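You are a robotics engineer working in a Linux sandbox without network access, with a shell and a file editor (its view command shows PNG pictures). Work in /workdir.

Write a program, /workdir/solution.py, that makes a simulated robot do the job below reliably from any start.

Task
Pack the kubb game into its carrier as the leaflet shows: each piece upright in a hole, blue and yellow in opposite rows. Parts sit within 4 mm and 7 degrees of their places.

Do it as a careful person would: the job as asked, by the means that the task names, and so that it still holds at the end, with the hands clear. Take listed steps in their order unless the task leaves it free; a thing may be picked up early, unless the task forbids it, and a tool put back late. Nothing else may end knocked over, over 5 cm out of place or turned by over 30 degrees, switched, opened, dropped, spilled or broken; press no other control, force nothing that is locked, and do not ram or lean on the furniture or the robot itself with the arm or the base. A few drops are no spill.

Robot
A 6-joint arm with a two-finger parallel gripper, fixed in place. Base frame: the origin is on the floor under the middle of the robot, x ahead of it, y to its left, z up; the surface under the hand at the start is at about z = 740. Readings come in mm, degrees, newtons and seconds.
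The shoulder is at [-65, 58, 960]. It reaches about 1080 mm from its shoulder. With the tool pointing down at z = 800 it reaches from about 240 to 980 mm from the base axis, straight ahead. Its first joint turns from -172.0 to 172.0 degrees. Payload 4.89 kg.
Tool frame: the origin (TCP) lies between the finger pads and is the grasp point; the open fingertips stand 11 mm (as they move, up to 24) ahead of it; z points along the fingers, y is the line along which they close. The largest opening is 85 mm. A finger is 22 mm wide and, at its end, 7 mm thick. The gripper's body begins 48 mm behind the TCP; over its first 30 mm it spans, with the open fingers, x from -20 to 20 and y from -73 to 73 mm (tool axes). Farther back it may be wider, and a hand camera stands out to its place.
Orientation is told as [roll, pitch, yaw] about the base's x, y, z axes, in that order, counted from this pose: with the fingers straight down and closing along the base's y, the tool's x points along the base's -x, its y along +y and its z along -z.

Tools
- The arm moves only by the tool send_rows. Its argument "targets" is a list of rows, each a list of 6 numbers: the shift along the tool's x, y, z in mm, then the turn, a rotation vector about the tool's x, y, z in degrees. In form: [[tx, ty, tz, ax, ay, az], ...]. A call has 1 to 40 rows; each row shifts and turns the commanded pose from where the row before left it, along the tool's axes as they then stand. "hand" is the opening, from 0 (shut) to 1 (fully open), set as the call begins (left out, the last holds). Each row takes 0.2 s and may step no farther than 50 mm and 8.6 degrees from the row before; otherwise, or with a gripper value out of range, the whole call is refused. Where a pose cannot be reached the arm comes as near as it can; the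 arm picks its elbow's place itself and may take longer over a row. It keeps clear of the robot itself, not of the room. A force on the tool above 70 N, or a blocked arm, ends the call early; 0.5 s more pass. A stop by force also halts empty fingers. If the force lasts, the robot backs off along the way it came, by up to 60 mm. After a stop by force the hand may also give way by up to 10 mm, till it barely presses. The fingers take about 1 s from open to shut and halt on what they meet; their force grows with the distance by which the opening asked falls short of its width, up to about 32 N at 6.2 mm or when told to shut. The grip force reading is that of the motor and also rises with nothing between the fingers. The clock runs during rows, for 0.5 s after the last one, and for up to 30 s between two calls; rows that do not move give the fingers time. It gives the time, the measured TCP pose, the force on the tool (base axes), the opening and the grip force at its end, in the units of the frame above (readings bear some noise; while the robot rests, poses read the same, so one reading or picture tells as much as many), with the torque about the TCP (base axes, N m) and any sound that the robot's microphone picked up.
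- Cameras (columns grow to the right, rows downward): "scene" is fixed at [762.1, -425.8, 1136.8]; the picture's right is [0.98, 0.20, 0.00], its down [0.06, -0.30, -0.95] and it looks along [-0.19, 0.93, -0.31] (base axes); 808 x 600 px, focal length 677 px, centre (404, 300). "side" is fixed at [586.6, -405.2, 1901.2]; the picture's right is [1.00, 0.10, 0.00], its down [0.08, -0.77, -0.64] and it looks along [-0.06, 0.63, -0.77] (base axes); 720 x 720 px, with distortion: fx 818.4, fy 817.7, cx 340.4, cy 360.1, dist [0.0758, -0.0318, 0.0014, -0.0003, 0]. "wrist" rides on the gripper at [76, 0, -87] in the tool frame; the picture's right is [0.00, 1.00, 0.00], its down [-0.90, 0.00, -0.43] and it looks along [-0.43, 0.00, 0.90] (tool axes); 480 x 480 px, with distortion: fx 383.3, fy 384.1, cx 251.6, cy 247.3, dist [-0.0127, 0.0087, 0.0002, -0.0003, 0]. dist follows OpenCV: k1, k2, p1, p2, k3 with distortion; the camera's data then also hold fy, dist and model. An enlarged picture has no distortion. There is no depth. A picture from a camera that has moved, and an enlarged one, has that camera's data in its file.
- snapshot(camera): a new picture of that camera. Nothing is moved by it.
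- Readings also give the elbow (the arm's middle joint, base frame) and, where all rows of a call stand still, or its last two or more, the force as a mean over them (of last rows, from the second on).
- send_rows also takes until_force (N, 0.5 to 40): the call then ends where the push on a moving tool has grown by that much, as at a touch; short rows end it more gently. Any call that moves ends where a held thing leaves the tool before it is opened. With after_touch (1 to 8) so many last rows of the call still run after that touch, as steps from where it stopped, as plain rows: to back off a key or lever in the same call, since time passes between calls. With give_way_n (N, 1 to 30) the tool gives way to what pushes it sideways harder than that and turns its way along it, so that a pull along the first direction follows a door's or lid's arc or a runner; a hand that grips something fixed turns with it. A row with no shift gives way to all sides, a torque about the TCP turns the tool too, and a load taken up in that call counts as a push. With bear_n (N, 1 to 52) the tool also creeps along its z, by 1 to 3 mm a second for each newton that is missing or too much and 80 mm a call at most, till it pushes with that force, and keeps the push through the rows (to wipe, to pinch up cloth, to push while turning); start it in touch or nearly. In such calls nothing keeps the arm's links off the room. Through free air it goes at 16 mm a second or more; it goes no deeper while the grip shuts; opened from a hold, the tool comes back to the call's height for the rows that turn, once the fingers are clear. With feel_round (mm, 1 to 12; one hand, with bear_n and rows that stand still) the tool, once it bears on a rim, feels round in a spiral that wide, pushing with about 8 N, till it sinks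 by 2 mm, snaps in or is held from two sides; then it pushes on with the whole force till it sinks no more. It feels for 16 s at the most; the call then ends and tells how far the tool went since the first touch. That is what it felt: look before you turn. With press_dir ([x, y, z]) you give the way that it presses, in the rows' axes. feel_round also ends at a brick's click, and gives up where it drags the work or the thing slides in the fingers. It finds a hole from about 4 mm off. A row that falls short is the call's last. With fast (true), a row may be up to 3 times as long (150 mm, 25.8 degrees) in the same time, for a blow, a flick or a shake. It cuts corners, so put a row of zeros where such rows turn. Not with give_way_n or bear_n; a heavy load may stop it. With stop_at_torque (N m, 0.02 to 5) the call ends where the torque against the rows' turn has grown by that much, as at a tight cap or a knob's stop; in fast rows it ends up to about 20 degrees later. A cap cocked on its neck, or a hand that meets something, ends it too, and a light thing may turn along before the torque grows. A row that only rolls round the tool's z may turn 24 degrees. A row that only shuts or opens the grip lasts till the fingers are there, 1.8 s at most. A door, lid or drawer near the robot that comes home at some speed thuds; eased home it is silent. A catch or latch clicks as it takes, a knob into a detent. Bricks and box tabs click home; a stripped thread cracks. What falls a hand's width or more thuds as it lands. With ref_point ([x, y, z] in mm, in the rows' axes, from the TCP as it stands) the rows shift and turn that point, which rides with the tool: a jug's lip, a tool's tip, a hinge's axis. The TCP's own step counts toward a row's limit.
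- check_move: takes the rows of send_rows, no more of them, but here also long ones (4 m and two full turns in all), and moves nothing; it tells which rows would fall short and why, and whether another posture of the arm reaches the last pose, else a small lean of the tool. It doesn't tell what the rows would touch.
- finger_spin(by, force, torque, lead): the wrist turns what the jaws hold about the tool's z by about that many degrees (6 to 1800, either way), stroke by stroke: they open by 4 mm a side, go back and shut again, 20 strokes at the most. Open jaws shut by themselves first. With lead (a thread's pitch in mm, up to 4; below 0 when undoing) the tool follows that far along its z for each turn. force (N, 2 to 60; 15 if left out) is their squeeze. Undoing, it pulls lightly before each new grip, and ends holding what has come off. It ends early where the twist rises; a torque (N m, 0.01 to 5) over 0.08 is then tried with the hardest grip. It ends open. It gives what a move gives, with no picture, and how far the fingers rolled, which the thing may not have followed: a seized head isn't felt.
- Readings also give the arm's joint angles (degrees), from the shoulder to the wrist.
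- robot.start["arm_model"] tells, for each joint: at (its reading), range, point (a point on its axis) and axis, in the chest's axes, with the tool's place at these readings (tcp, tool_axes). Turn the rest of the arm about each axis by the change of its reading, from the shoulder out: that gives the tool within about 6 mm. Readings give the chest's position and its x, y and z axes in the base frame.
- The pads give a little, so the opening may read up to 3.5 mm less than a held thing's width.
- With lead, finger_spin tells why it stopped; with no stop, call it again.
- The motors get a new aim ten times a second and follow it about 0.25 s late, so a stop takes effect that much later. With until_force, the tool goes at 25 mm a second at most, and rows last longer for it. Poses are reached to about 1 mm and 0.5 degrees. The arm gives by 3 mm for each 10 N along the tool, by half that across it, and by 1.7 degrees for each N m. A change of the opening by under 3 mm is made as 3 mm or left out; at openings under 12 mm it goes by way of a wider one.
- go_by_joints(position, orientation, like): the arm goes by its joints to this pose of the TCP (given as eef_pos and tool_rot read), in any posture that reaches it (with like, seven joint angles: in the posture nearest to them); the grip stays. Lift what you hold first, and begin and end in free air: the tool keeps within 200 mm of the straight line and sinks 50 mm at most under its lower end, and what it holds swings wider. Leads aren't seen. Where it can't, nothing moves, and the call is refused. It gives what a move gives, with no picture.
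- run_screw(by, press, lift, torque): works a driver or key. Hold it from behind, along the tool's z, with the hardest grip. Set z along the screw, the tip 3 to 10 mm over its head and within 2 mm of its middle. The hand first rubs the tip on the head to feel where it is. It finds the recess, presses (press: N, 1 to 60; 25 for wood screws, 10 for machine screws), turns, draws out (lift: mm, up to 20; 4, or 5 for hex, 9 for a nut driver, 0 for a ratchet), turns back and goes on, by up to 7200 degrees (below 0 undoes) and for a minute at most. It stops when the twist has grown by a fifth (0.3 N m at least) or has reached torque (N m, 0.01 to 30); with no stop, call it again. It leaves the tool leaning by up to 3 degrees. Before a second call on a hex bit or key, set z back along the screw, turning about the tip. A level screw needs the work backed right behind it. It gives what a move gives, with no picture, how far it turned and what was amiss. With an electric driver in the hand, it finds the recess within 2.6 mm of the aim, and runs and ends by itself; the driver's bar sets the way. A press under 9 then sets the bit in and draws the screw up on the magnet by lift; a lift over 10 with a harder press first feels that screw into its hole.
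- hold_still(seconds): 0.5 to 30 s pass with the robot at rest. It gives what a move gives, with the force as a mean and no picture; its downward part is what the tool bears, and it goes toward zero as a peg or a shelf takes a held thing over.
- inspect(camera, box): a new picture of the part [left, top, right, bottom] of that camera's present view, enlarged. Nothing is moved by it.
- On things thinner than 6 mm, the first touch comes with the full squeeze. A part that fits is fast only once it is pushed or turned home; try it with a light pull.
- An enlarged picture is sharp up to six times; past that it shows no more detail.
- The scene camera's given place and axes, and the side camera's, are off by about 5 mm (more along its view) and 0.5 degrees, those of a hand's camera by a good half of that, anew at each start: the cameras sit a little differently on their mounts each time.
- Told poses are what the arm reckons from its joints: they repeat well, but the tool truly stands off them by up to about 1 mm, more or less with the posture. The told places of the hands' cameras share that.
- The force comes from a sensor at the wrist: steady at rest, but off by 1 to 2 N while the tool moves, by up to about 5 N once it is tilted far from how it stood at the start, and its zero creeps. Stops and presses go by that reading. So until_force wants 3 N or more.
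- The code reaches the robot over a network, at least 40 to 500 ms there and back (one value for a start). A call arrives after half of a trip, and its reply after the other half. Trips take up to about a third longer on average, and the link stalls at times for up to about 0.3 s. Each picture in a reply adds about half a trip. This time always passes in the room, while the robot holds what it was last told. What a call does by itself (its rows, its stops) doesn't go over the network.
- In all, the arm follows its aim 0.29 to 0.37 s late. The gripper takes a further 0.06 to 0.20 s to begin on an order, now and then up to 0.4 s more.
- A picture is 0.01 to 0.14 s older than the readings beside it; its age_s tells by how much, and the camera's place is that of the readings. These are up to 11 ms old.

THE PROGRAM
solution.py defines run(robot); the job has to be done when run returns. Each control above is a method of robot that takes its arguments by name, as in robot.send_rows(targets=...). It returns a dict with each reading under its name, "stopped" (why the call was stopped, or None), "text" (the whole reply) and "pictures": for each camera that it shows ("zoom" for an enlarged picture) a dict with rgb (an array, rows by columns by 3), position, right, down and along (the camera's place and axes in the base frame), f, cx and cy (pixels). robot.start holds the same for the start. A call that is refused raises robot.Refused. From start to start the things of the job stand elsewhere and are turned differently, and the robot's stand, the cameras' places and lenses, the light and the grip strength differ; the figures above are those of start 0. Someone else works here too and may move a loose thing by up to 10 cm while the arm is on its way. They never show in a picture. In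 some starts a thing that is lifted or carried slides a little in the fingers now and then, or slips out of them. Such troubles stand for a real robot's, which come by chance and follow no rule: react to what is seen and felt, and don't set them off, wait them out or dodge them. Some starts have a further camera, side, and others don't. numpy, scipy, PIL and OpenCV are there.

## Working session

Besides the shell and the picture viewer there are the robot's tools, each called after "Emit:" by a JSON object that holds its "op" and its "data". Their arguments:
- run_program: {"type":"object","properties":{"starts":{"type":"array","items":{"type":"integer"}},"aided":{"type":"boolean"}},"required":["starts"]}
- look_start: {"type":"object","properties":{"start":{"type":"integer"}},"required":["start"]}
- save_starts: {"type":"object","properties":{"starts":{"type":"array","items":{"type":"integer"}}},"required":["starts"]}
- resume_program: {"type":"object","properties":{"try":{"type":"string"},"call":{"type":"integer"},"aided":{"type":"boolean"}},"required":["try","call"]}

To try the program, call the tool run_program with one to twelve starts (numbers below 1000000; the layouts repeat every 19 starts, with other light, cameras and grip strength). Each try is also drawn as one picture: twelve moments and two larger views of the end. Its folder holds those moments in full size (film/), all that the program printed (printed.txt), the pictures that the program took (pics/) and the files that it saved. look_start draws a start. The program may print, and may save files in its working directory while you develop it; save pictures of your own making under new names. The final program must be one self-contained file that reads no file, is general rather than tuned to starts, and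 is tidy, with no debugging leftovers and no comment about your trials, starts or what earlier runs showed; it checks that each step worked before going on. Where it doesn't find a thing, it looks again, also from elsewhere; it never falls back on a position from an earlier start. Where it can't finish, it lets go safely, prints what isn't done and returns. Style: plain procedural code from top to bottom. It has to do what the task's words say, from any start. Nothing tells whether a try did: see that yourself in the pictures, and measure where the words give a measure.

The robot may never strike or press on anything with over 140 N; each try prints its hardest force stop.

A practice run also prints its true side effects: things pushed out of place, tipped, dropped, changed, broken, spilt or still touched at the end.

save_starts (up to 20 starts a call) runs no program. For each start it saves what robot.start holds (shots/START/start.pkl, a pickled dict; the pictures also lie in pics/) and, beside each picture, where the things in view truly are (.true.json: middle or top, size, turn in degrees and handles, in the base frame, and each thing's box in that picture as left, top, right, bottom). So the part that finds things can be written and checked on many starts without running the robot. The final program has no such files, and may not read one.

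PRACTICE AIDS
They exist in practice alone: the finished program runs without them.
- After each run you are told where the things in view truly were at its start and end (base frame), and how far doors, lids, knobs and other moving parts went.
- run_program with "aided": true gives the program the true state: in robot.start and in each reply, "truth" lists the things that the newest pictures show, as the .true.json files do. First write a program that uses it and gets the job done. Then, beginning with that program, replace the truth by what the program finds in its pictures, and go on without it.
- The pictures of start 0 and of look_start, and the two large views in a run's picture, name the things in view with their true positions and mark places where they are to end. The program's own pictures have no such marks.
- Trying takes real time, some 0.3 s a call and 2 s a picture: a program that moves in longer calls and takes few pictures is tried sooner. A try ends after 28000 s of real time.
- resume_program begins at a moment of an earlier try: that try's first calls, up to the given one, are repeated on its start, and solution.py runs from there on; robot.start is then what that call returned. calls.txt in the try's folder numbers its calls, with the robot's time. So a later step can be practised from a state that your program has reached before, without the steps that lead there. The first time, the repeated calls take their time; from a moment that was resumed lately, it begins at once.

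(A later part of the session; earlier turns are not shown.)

```bash
cd /workdir && ls && wc -l src/*.py && cat src/10_head.py src/20_arm.py src/30_vision.py
```

```text
__pycache__
dev
ev.sh
mk.sh
pics
runs
shots
solution.py
src
start0
summ.py
  171 src/10_head.py
   57 src/20_arm.py
  221 src/30_vision.py
  298 src/40_find.py
  235 src/50_plan.py
   88 src/60_robot.py
  170 src/65_track.py
  129 src/70_act.py
   34 src/90_run.py
 1403 total
"""Packs the kubb game in the leaflet's order: yellow row, blue row, king, batons.

Things are found by fitting their known shapes to the edges in the pictures. Each piece gets a grasp, a hole and a
path that keep clear of the rest; it is measured again in the fingers above its hole and lowered by touch.
Lengths are in mm and angles in degrees; a pose is a position p and a rotation matrix R in the base frame.
"""
import functools
import itertools
from types import SimpleNamespace

import cv2
import numpy as np
from scipy.spatial.transform import Rotation

UP = np.array([0.0, 0.0, 1.0])
CORNERS = np.array(list(itertools.product((-1.0, 1.0), repeat=3)))
DEBUG = False
TOOL_DOWN = np.diag([-1.0, 1.0, -1.0])
CAMERA_AT = np.array([75.7, 0.6, -86.9])
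CAMERA_AXES = np.array([[0.0, 1.0, 0.0], [-0.9029, 0.0, -0.4298], [-0.4298, 0.0, 0.9029]]).T
FULL_OPENING = 85.0
TABLE_Z = 740.0
BOARD = 8.0

ORDER = ("yellow", "blue", "king", "baton")
COUNT = {"yellow": 5, "blue": 5, "king": 1, "baton": 6}
HALF = {"yellow": (18, 18, 42.5), "blue": (18, 18, 42.5), "king": (22, 22, 67.5), "baton": (12, 12, 80),
        "carrier": (150, 94, 20), "leaflet": (210, 2, 148.5)}
SURE = {"yellow": 0.62, "blue": 0.62, "king": 0.62, "baton": 0.5}
CROWN = 15.0
ROUNDING = 1.5
BEVEL = 2.4
LEAFLET_LEAN = 30.0
HOLE_DEPTH = 32.0
BLOCK_HOLES = [(x, y) for y in (-64, 64) for x in (-108, -54, 0, 54, 108)]
BATON_HOLES = [(x, 0) for x in (-126, -88, -50, 50, 88, 126)]
KING_HOLE = (0, 0)
PLAY = 0.75
HOLES = {**dict.fromkeys(BLOCK_HOLES, 18.75), **dict.fromkeys(BATON_HOLES, 12.75), KING_HOLE: 22.75}
VIEW_ERROR = {"wrist": (0.25, 0.05), "scene": (0.3, 0.01), "side": (0.3, 0.01)}
MOUNT_ERROR = {"wrist": (3, 0.4), "scene": (6, 0.5), "side": (6, 0.5)}

LEANS = (-60, -52, -45, -37, -30, -20, -10, 0, 10, 20, 30, 45)
DEPTHS = {"yellow": (10, 23), "blue": (10, 23), "king": (10, 25), "baton": (9, 1)}
BITE = 9.5
LIFT = 70.0
LINK_RADIUS = 68.0


# ---------------------------------------------------------------- geometry

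def unit(v):
    return v / np.maximum(np.linalg.norm(v, axis=-1, keepdims=True), 1e-9)


def turn(vector):
    return Rotation.from_rotvec(vector, degrees=True).as_matrix()


def turn_vector(R):
    return Rotation.from_matrix(R).as_rotvec(degrees=True)


def heading(v):
    return np.degrees(np.arctan2(v[..., 1], v[..., 0]))


def angle_between(a, b):
    return np.degrees(np.arccos(np.clip(np.sum(a * b, axis=-1), -1, 1)))


def make_thing(kind, p, R):
    """A piece's long axis is its own z; hole is set once it is packed."""
    return SimpleNamespace(kind=kind, p=np.array(p, float), R=np.array(R, float), half=np.array(HALF[kind], float),
                           hole=None)


def parts_of(thing):
    """The solids of a thing as (middle, half size) in its own frame."""
    parts = [(np.zeros(3), thing.half)]
    if thing.kind == "king":
        parts += [(np.array([x, y, thing.half[2] + CROWN / 2]), np.array([5.5, 5.5, CROWN / 2]))
                  for x in (-16, 16) for y in (-16, 16)]
    return parts


def solids_of(things):
    """Boxes and cylinders as (p, R, half size, is round)."""
    return [(t.p + t.R @ middle, t.R, half, t.kind == "baton") for t in things for middle, half in parts_of(t)]


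def tip_reach(opening):
    """How far the fingertips stand ahead of the TCP."""
    return np.sqrt(57.5 ** 2 - (opening / 2 - 5.7) ** 2) - 33.0


def hand_solids(p, R, opening):
    """The gripper with its camera; the first four solids are the fingers."""
    h, tip = opening / 2, tip_reach(opening)
    pairs = [((0, h + 3.75, tip - 19), (11, 3.75, 19), 0),
             ((0, h + 10.5, tip - 25), (8, 3.5, 18), 0),
             ((0, h + 16, tip - 48), (14, 16, 10), 0),
             ((0, (h + 84) / 2, (tip - 126) / 2), (14, 7, 30), np.degrees(np.arctan2(35 - h, 47))),
             ((0, (h + 21) / 2, (tip - 122) / 2), (19.5, 6, 33), np.degrees(np.arctan2(6 - h, 52)))]
    boxes = [((x, side * y, z), half, (side * lean, 0, 0)) for (x, y, z), half, lean in pairs for side in (-1, 1)]
    boxes += [((0, 0, -58), (16, 27, 10), (0, 0, 0)), ((0, 0, -82), (16, 62, 14), (0, 0, 0)),
              ((-41, 0, -102), (11, 16, 19), (0, 0, 0)), ((54, 0, -117), (20, 6, 5), (0, -25, 0)),
              ((80, 0, -100), (13, 14, 13), (0, -25, 0))]
    solids = [(p + R @ at, R @ turn(lean), np.array(half, float), False) for at, half, lean in boxes]
    return solids + [(p - 195 * R[:, 2], R, np.array([39.0, 39.0, 97.0]), True)]


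def hidden_by(solids, eye, points, margin):
    """Which points lie behind one of the solids, grown by margin, as seen from eye."""
    hidden = np.zeros(len(points), bool)
    for p, R, half, is_round in solids:
        start, ray, size = (eye - p) @ R, (points - eye) @ R + 1e-9, half + margin
        low, high = (-size - start) / ray, (size - start) / ray
        enter, leave = np.minimum(low, high).max(axis=1), np.maximum(low, high).min(axis=1)
        if is_round:
            a, b = np.sum(ray[:, :2] ** 2, axis=1), ray[:, :2] @ start[:2]
            root = np.sqrt(np.maximum(b * b - a * (start[:2] @ start[:2] - size[0] ** 2), 0))
            enter, leave = np.maximum(enter, (-b - root) / a), np.minimum(leave, (-b + root) / a)
        hidden |= (enter < leave) & (enter > 0) & (enter + leave < 2)
    return hidden


def distance_to(solids, points, far=30.0):
    """Each point's distance to the nearest solid, up to far; below zero inside one."""
    flat = points.reshape(-1, 3)
    nearest = np.full(len(flat), far)
    for p, R, half, is_round in solids:
        extent = np.abs(R) @ half + far
        near = np.flatnonzero(np.abs(flat[:, 0] - p[0]) < extent[0])
        for i in (2, 1):
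            near = near[np.abs(flat[near, i] - p[i]) < extent[i]]
        local = np.abs((flat[near] - p) @ R)
        if is_round:
            local[:, 0], local[:, 1] = np.hypot(local[:, 0], local[:, 1]), 0
        x, y, z = (local - half).T
        outside = np.sqrt(np.maximum(x, 0) ** 2 + np.maximum(y, 0) ** 2 + np.maximum(z, 0) ** 2)
        nearest[near] = np.minimum(nearest[near], outside + np.minimum(np.maximum(np.maximum(x, y), z), 0))
    return nearest.reshape(points.shape[:-1])


def skin_of(solids, spacing):
    """Points on the surface of the solids."""
    points = []
    for p, R, half, is_round in solids:
        ticks = [np.linspace(-1, 1, int(np.ceil(2 * h / spacing)) + 1) for h in half]
        grid = np.stack(np.meshgrid(*ticks), axis=-1).reshape(-1, 3)
        grid = grid[np.abs(grid).max(axis=1) == 1]
        if is_round:
            grid[:, :2] /= np.maximum(np.linalg.norm(grid[:, :2], axis=1, keepdims=True), 1)
        points.append(p + (grid * half) @ R.T)
    return np.vstack(points)


def overlaps(thing, others, depth):
    core = thing.p + np.outer(np.linspace(-0.8, 0.8, 9) * thing.half[2], thing.R[:, 2])
    points = np.vstack([skin_of(solids_of([thing])[:1], 12), core])
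    for other in others:
        inside = points[distance_to(solids_of([other]), points) < -depth]
        if other.kind == "carrier":
            local = ((inside - other.p) @ other.R)[:, None, :2]
            inside = inside[np.all(np.abs(local - list(HOLES)).max(axis=2) > np.array(list(HOLES.values())) + depth, 1)]
        if len(inside):
            return True
    return False


# ---------------------------------------------------------------- the arm's reach

def read_arm(start):
    model = start["arm_model"]
    points, axes = np.array(model["point"]), np.array(model["axis"])
    upper_arm, forearm = (np.linalg.norm(np.cross(link, axes[1])) for link in np.diff(points[2:5], axis=0))
    return SimpleNamespace(shoulder=points[0] + start["chest position"], upper_arm=upper_arm, forearm=forearm,
                           offset=(points[5] - points[0]) @ axes[1], wrist=(points[5] - points[6]) @ axes[5],
                           hand=(model["tcp"] - points[5]) @ axes[6], limits=np.delete(model["range"], 2, axis=0))


def solve_arm(arm, p, R):
    """For an array of tool poses: the six joint angles, and the places of the elbow and the three wrist joints."""
    x, z = R[..., 0], R[..., 2]
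    last = p - arm.hand * z - arm.shoulder
    swing = np.radians(heading(last)) - np.arcsin(np.minimum(arm.offset / np.hypot(last[..., 0], last[..., 1]), 1))
    ahead = np.stack([np.cos(swing), np.sin(swing), np.zeros_like(swing)], axis=-1)
    left = np.cross(UP, ahead)
    link = unit(np.cross(z, left))
    middle = last - arm.wrist * link
    first = middle - arm.offset * left
    cosine = (np.sum(first ** 2, axis=-1) - arm.upper_arm ** 2 - arm.forearm ** 2) / (2 * arm.upper_arm * arm.forearm)
    bend = np.arccos(np.clip(cosine, -1, 1))
    lean = (np.arctan2(np.sum(first * ahead, axis=-1), first[..., 2])
            - np.arctan2(arm.forearm * np.sin(bend), arm.upper_arm + arm.forearm * np.cos(bend)))
    nod = lean + bend - np.arctan2(np.sum(link * ahead, axis=-1), link[..., 2]) + np.pi / 2
    sway = np.radians(angle_between(z, left))
    roll = np.arctan2(np.sum(np.cross(x, link) * z, axis=-1), -np.sum(link * x, axis=-1))
    elbow = arm.upper_arm * (np.sin(lean)[..., None] * ahead + np.cos(lean)[..., None] * UP)
    return (np.degrees(np.stack([swing, lean, bend, nod, sway, roll], axis=-1)),
            arm.shoulder + np.stack([elbow, first, middle, last], axis=-2))


def within_reach(arm, p, R):
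    """True where no joint is near its end and the wrist is not folded flat."""
    angles, _ = solve_arm(arm, p, R)
    return (np.all((angles > arm.limits[:, 0] + 4) & (angles < arm.limits[:, 1] - 4), axis=-1)
            & (np.abs(angles[..., 4] - 90) < 68))


def path_between(arm, start, end, step=45.0):
    """Poses along a straight line on which the hand rolls the way round that its joint allows."""
    (p0, R0), (p1, R1) = start, end
    rolls = solve_arm(arm, np.array([p0, p1]), np.array([R0, R1]))[0][:, 5]
    swivel = unit(np.cross(R0[:, 2], R1[:, 2])) * angle_between(R0[:, 2], R1[:, 2])
    twist = turn_vector((turn(swivel) @ R0).T @ R1)[2]
    twist += 360 * np.round((rolls[1] - rolls[0] - twist) / 360)
    count = int(max(np.linalg.norm(p1 - p0), 5.6 * np.hypot(twist, np.linalg.norm(swivel))) / step) + 1
    share = np.arange(1, count + 1)[:, None] / count
    return p0 + share * (p1 - p0), turn(share * swivel) @ R0 @ turn(share * twist * UP)


def path_through(arm, poses, step=45.0):
    legs = [path_between(arm, a, b, step) for a, b in zip(poses, poses[1:])]
    return np.concatenate([leg[0] for leg in legs]), np.concatenate([leg[1] for leg in legs])


# ---------------------------------------------------------------- pictures

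def make_view(picture, camera, mount, blockers):
    """A picture ready for measuring. mount is the camera's correction (shift and turn in its own axes)."""
    rgb = picture["rgb"]
    if picture.get("dist") is not None:
        lens = np.array([[picture["f"], 0, picture["cx"]], [0, picture["fy"], picture["cy"]], [0, 0, 1]])
        rgb = cv2.undistort(rgb, lens, np.array(picture["dist"], float))
    rgb = cv2.GaussianBlur(rgb.astype(np.float32), (0, 0), 0.8)
    opponent = np.array([[0.4, 0.45, 0.15], [1.0, -1.0, 0.0], [0.3, 0.3, -0.6]], np.float32)
    view = SimpleNamespace(camera=camera, rgb=rgb, tones=rgb @ opponent.T, f=picture["f"], blockers=blockers,
                           centre=np.array([picture["cx"], picture["cy"]]), mount=mount,
                           told_p=np.array(picture["position"], float),
                           told_R=turn(turn_vector(np.array([picture[k] for k in ("right", "down", "along")]).T)))
    place_view(view, np.zeros(6))
    return view


def place_view(view, extra):
    shift = view.mount + extra
    view.p, view.R = view.told_p + view.told_R @ shift[:3], view.told_R @ turn(shift[3:])


def project(view, points):
    local = (points - view.p) @ view.R
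    return local[..., :2] / np.maximum(local[..., 2:], 1.0) * view.f + view.centre


def in_picture(view, pixels, border):
    return np.all((pixels > border) & (pixels < np.array(view.rgb.shape[1::-1]) - 1 - border), axis=-1)


def sample(image, pixels):
    """The image at a two-dimensional array of pixel positions."""
    return cv2.remap(image, pixels.astype(np.float32), None, cv2.INTER_LINEAR, borderMode=cv2.BORDER_REPLICATE)


# ---------------------------------------------------------------- fitting shapes to edges

def straight_edge(middle, along, half_length, outward, weight):
    """Edge samples as rows of (point, tangent, outward direction, weight)."""
    count = max(2, min(int(half_length / 2), 30))
    rows = np.tile(np.r_[middle, along, outward, weight], (count, 1))
    rows[:, :3] += np.outer(np.linspace(2 - half_length, half_length - 2, count), along)
    return rows


def round_edge(middle, radius, count):
    angles = np.linspace(0, 2 * np.pi, count, endpoint=False)
    outward = np.c_[np.cos(angles), np.sin(angles), np.zeros(count)]
    return np.c_[middle + radius * outward, np.cross(UP, outward), outward, np.ones(count)]


def box_edges(half, eye):
    """The edges of a box with rounded corners that face the eye; those inside its outline count less."""
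    axes, rows = np.eye(3), []
    for k, a, b in itertools.product(range(3), (-1, 1), (-1, 1)):
        i, j = (k + 1) % 3, (k + 2) % 3
        faces = int(a * eye[i] > half[i]) + int(b * eye[j] > half[j])
        if faces:
            corner = a * axes[i] + b * axes[j]
            at = corner * (half - ROUNDING)
            across = (eye - at)[j] * axes[i] - (eye - at)[i] * axes[j]
            outward = unit(corner if faces == 2 else across * np.sign(across @ corner))
            rows.append(straight_edge(at + ROUNDING * outward, axes[k], half[k], outward, 1 if faces == 1 else 0.3))
    return rows


def baton_edges(half, eye):
    radius = half[0]
    toward = unit(eye * [1, 1, 0])
    near = min(radius / np.hypot(eye[0], eye[1]), 1.0)
    rows = []
    for side in (-1, 1):
        outward = near * toward + side * np.sqrt(1 - near ** 2) * np.cross(UP, toward)
        rows.append(straight_edge(radius * outward, UP, half[2] - BEVEL, outward, 1))
        rim = round_edge(side * (half[2] - BEVEL) * UP, radius - BEVEL, 20)
        faces = (rim[:, 6:9] @ eye > radius).astype(int) + int(side * eye[2] > half[2])
        corner = rim[:, 6:9] + side * UP
        across = np.cross(rim[:, 3:6], eye - rim[:, :3])
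        across *= np.sign(np.sum(across * corner, axis=1, keepdims=True))
        rim[:, 6:9] = unit(np.where(faces[:, None] == 2, corner, across))
        rim[:, :3] += BEVEL * rim[:, 6:9]
        rim[faces == 2, 9] = 0.3
        rows.append(rim[faces > 0])
    return rows


def carrier_edges(half):
    """The rims of the carrier's top and of its holes; outward points away from the bright top."""
    top, rows = half[2] * UP, []
    for outward in np.array([[1.0, 0, 0], [0, 1, 0], [-1, 0, 0], [0, -1, 0]]):
        along = np.cross(UP, outward)
        rows.append(straight_edge(top + outward * half, along, abs(along @ half), outward, 1))
        for hole in BLOCK_HOLES + [KING_HOLE]:
            size = HALF["king" if hole == KING_HOLE else "blue"][0] + PLAY
            rows.append(straight_edge(top + np.r_[hole, 0] + outward * size, along, size, -outward, 1)[::2])
    for hole in BATON_HOLES:
        rows.append(round_edge(top + np.r_[hole, 0], -HALF["baton"][0] - PLAY, 14))
    return rows


def visible_edges(thing, view, others):
    """Points, tangents, outward directions and weights of the edges that this view should show."""
    eye = (view.p - thing.p) @ thing.R
    if thing.kind == "carrier":
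        rows = carrier_edges(thing.half)
    elif thing.kind == "baton":
        rows = baton_edges(thing.half, eye)
    else:
        rows = box_edges(thing.half, eye)
    rows = np.vstack(rows)
    points = thing.p + rows[:, :3] @ thing.R.T
    seen = in_picture(view, project(view, points), 6)
    seen &= ~hidden_by(solids_of(t for t in others if t is not thing) + view.blockers, view.p, points, 2.0)
    if thing.kind == "king":
        seen &= ~hidden_by(solids_of([thing])[1:], view.p, points, 1.0)
    return points[seen], rows[seen, 3:6] @ thing.R.T, rows[seen, 6:9] @ thing.R.T, rows[seen, 9]


def edge_frames(view, points, tangents, outward):
    """Pixel, direction along and direction out of each edge sample."""
    pixels = project(view, points)
    along = unit(project(view, points + tangents) - pixels)
    normal = along[..., ::-1] * [1, -1]
    flip = np.sum(normal * (project(view, points + outward) - pixels), axis=-1, keepdims=True) < 0
    return pixels, along, np.where(flip, -normal, normal)


def edge_strength(kind, inner, outer):
    """Contrast between the tones on both sides of an edge."""
    strength = np.linalg.norm(inner - outer, axis=-1)
    return strength * np.where(inner[..., 0] > outer[..., 0], 1.0, 0.5) if kind == "carrier" else strength


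def match_edges(thing, view, others, reach):
    """Seeks the picture's edge within reach (mm) of each model edge. Gives the points, the pixel offsets, their
    change per mm that the point moves, the weights and the sharpness (0 to 1) of what was found."""
    points, tangents, outward, weights = visible_edges(thing, view, others)
    if not len(points):
        return points, np.zeros(0), points, weights, weights
    pixels, along, normal = edge_frames(view, points, tangents, outward)
    local = (points - view.p) @ view.R
    scale = view.f / local[:, 2:]
    limit = np.clip(reach * scale, 2.0, 30.0)
    steps = np.arange(-np.ceil(limit.max()) - 2, np.ceil(limit.max()) + 2.1, 0.5)
    line = pixels[:, None] + steps[:, None] * normal[:, None]
    tones = np.mean([sample(view.tones, line + k * along[:, None]) for k in (-2, -1, 0, 1, 2)], axis=0)
    strength = edge_strength(thing.kind, tones[:, :-4], tones[:, 4:])
    left, mid, right, steps = strength[:, :-2], strength[:, 1:-1], strength[:, 2:], steps[3:-3]
    contrast = mid / (tones[:, 3:-3, 0] + 40)
    merit = contrast * ((mid >= left) & (mid > right) & (np.abs(steps) <= limit)) * np.exp(-(steps / limit) ** 2)
    best = (np.arange(len(points)), merit.argmax(axis=1))
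    bend = np.maximum(2 * mid[best] - left[best] - right[best], 1e-6)
    offsets = steps[best[1]] + np.clip(0.25 * (right[best] - left[best]) / bend, -0.5, 0.5)
    sharpness = np.clip((contrast[best] - 0.015) / 0.06, 0, 1) * (merit[best] > 0)
    slope = np.c_[normal, -np.sum(normal * local[:, :2], axis=1) / local[:, 2]] * scale @ view.R.T
    return points, offsets, slope, weights, sharpness


def freedom(shift, tilt, axes=np.eye(3)):
    """A thing's likely error as columns of (shift, turn), given along and about the axes."""
    return np.kron(np.eye(2), axes) * np.r_[shift, tilt]


def fit(loose, views, others, reaches, view_error=None, mount_error=None):
    """Moves things till their edges lie on those of the pictures (robust least squares).

    loose holds pairs of a thing and its freedom. view_error and mount_error give, by camera, how far (mm, degrees)
    a single picture's place and the camera's mount may be corrected as well. Light and blur make a piece look a
    little stouter or slimmer, so each picture has an unknown for that too.
    """
    if not views:
        return
    mounts = {view.camera: view.mount for view in views}
    starts = [(thing.p.copy(), thing.R.copy()) for thing, _ in loose]
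    first_mounts = {camera: mount.copy() for camera, mount in mounts.items()}
    view_size = {camera: np.repeat((view_error or {}).get(camera, (0, 0)), 3) for camera in mounts}
    mount_size = {camera: np.repeat((mount_error or {}).get(camera, (0, 0)), 3) for camera in mounts}
    mount_slot = {camera: len(loose) + len(views) + i for i, camera in enumerate(mounts)}
    state = np.zeros((len(loose) + len(views) + len(mounts), 7))
    for reach in reaches:
        rows, misses, weights, limits = [], [], [], []
        for (i, (thing, free)), (j, view) in itertools.product(enumerate(loose), enumerate(views)):
            points, offsets, slope, weight, sharpness = match_edges(thing, view, others, reach)
            block = np.zeros((len(points),) + state.shape)
            block[:, i, :6] = np.c_[slope, np.radians(np.cross(points - thing.p, slope))] @ free
            swell = np.linalg.norm(slope, axis=1) * (0.0 if thing.kind == "carrier" else 0.3) * (weight == 1)
            by_camera = -np.c_[slope @ view.R, np.radians(np.cross(points - view.p, slope)) @ view.R]
            block[:, len(loose) + j, :6] = by_camera * view_size[view.camera]
            block[:, len(loose) + j, 6] = swell
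            block[:, mount_slot[view.camera], :6] = by_camera * mount_size[view.camera]
            rows.append(block.reshape(len(points), state.size))
            misses.append(offsets - swell * state[len(loose) + j, 6])
            weights.append(weight * sharpness)
            limits.append(np.maximum(0.3 * reach * np.linalg.norm(slope, axis=1), 0.6))
        rows, misses, weights, limits = (np.concatenate(a) for a in (rows, misses, weights, limits))
        step = np.zeros(state.size)
        for widen in (3, 2, 1, 1):
            weighted = rows.T * (weights / (1 + ((misses - rows @ step) / (widen * limits)) ** 2) ** 2)
            step = np.linalg.solve(weighted @ rows + np.eye(state.size), weighted @ misses - state.ravel())
        state += step.reshape(state.shape)
        for (thing, free), (p, R), amount in zip(loose, starts, state[:, :6]):
            thing.p, thing.R = p + free[:3] @ amount, turn(free[3:] @ amount) @ R
        for camera, mount in mounts.items():
            mount[:] = first_mounts[camera] + state[mount_slot[camera], :6] * mount_size[camera]
        for view, amount in zip(views, state[len(loose):, :6]):
            place_view(view, amount * view_size[view.camera])


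def edge_support(thing, views, others):
    """The share of the thing's expected edges that the pictures show, and how many samples that rests on."""
    found = total = 0.0
    for view in views:
        _, offsets, slope, weights, sharpness = match_edges(thing, view, others, 1.5)
        limit = np.maximum(np.linalg.norm(slope, axis=1), 1.2)
        found += np.sum(weights * sharpness * (np.abs(offsets) < limit))
        total += weights.sum()
    return found / max(total, 1.0), total
```

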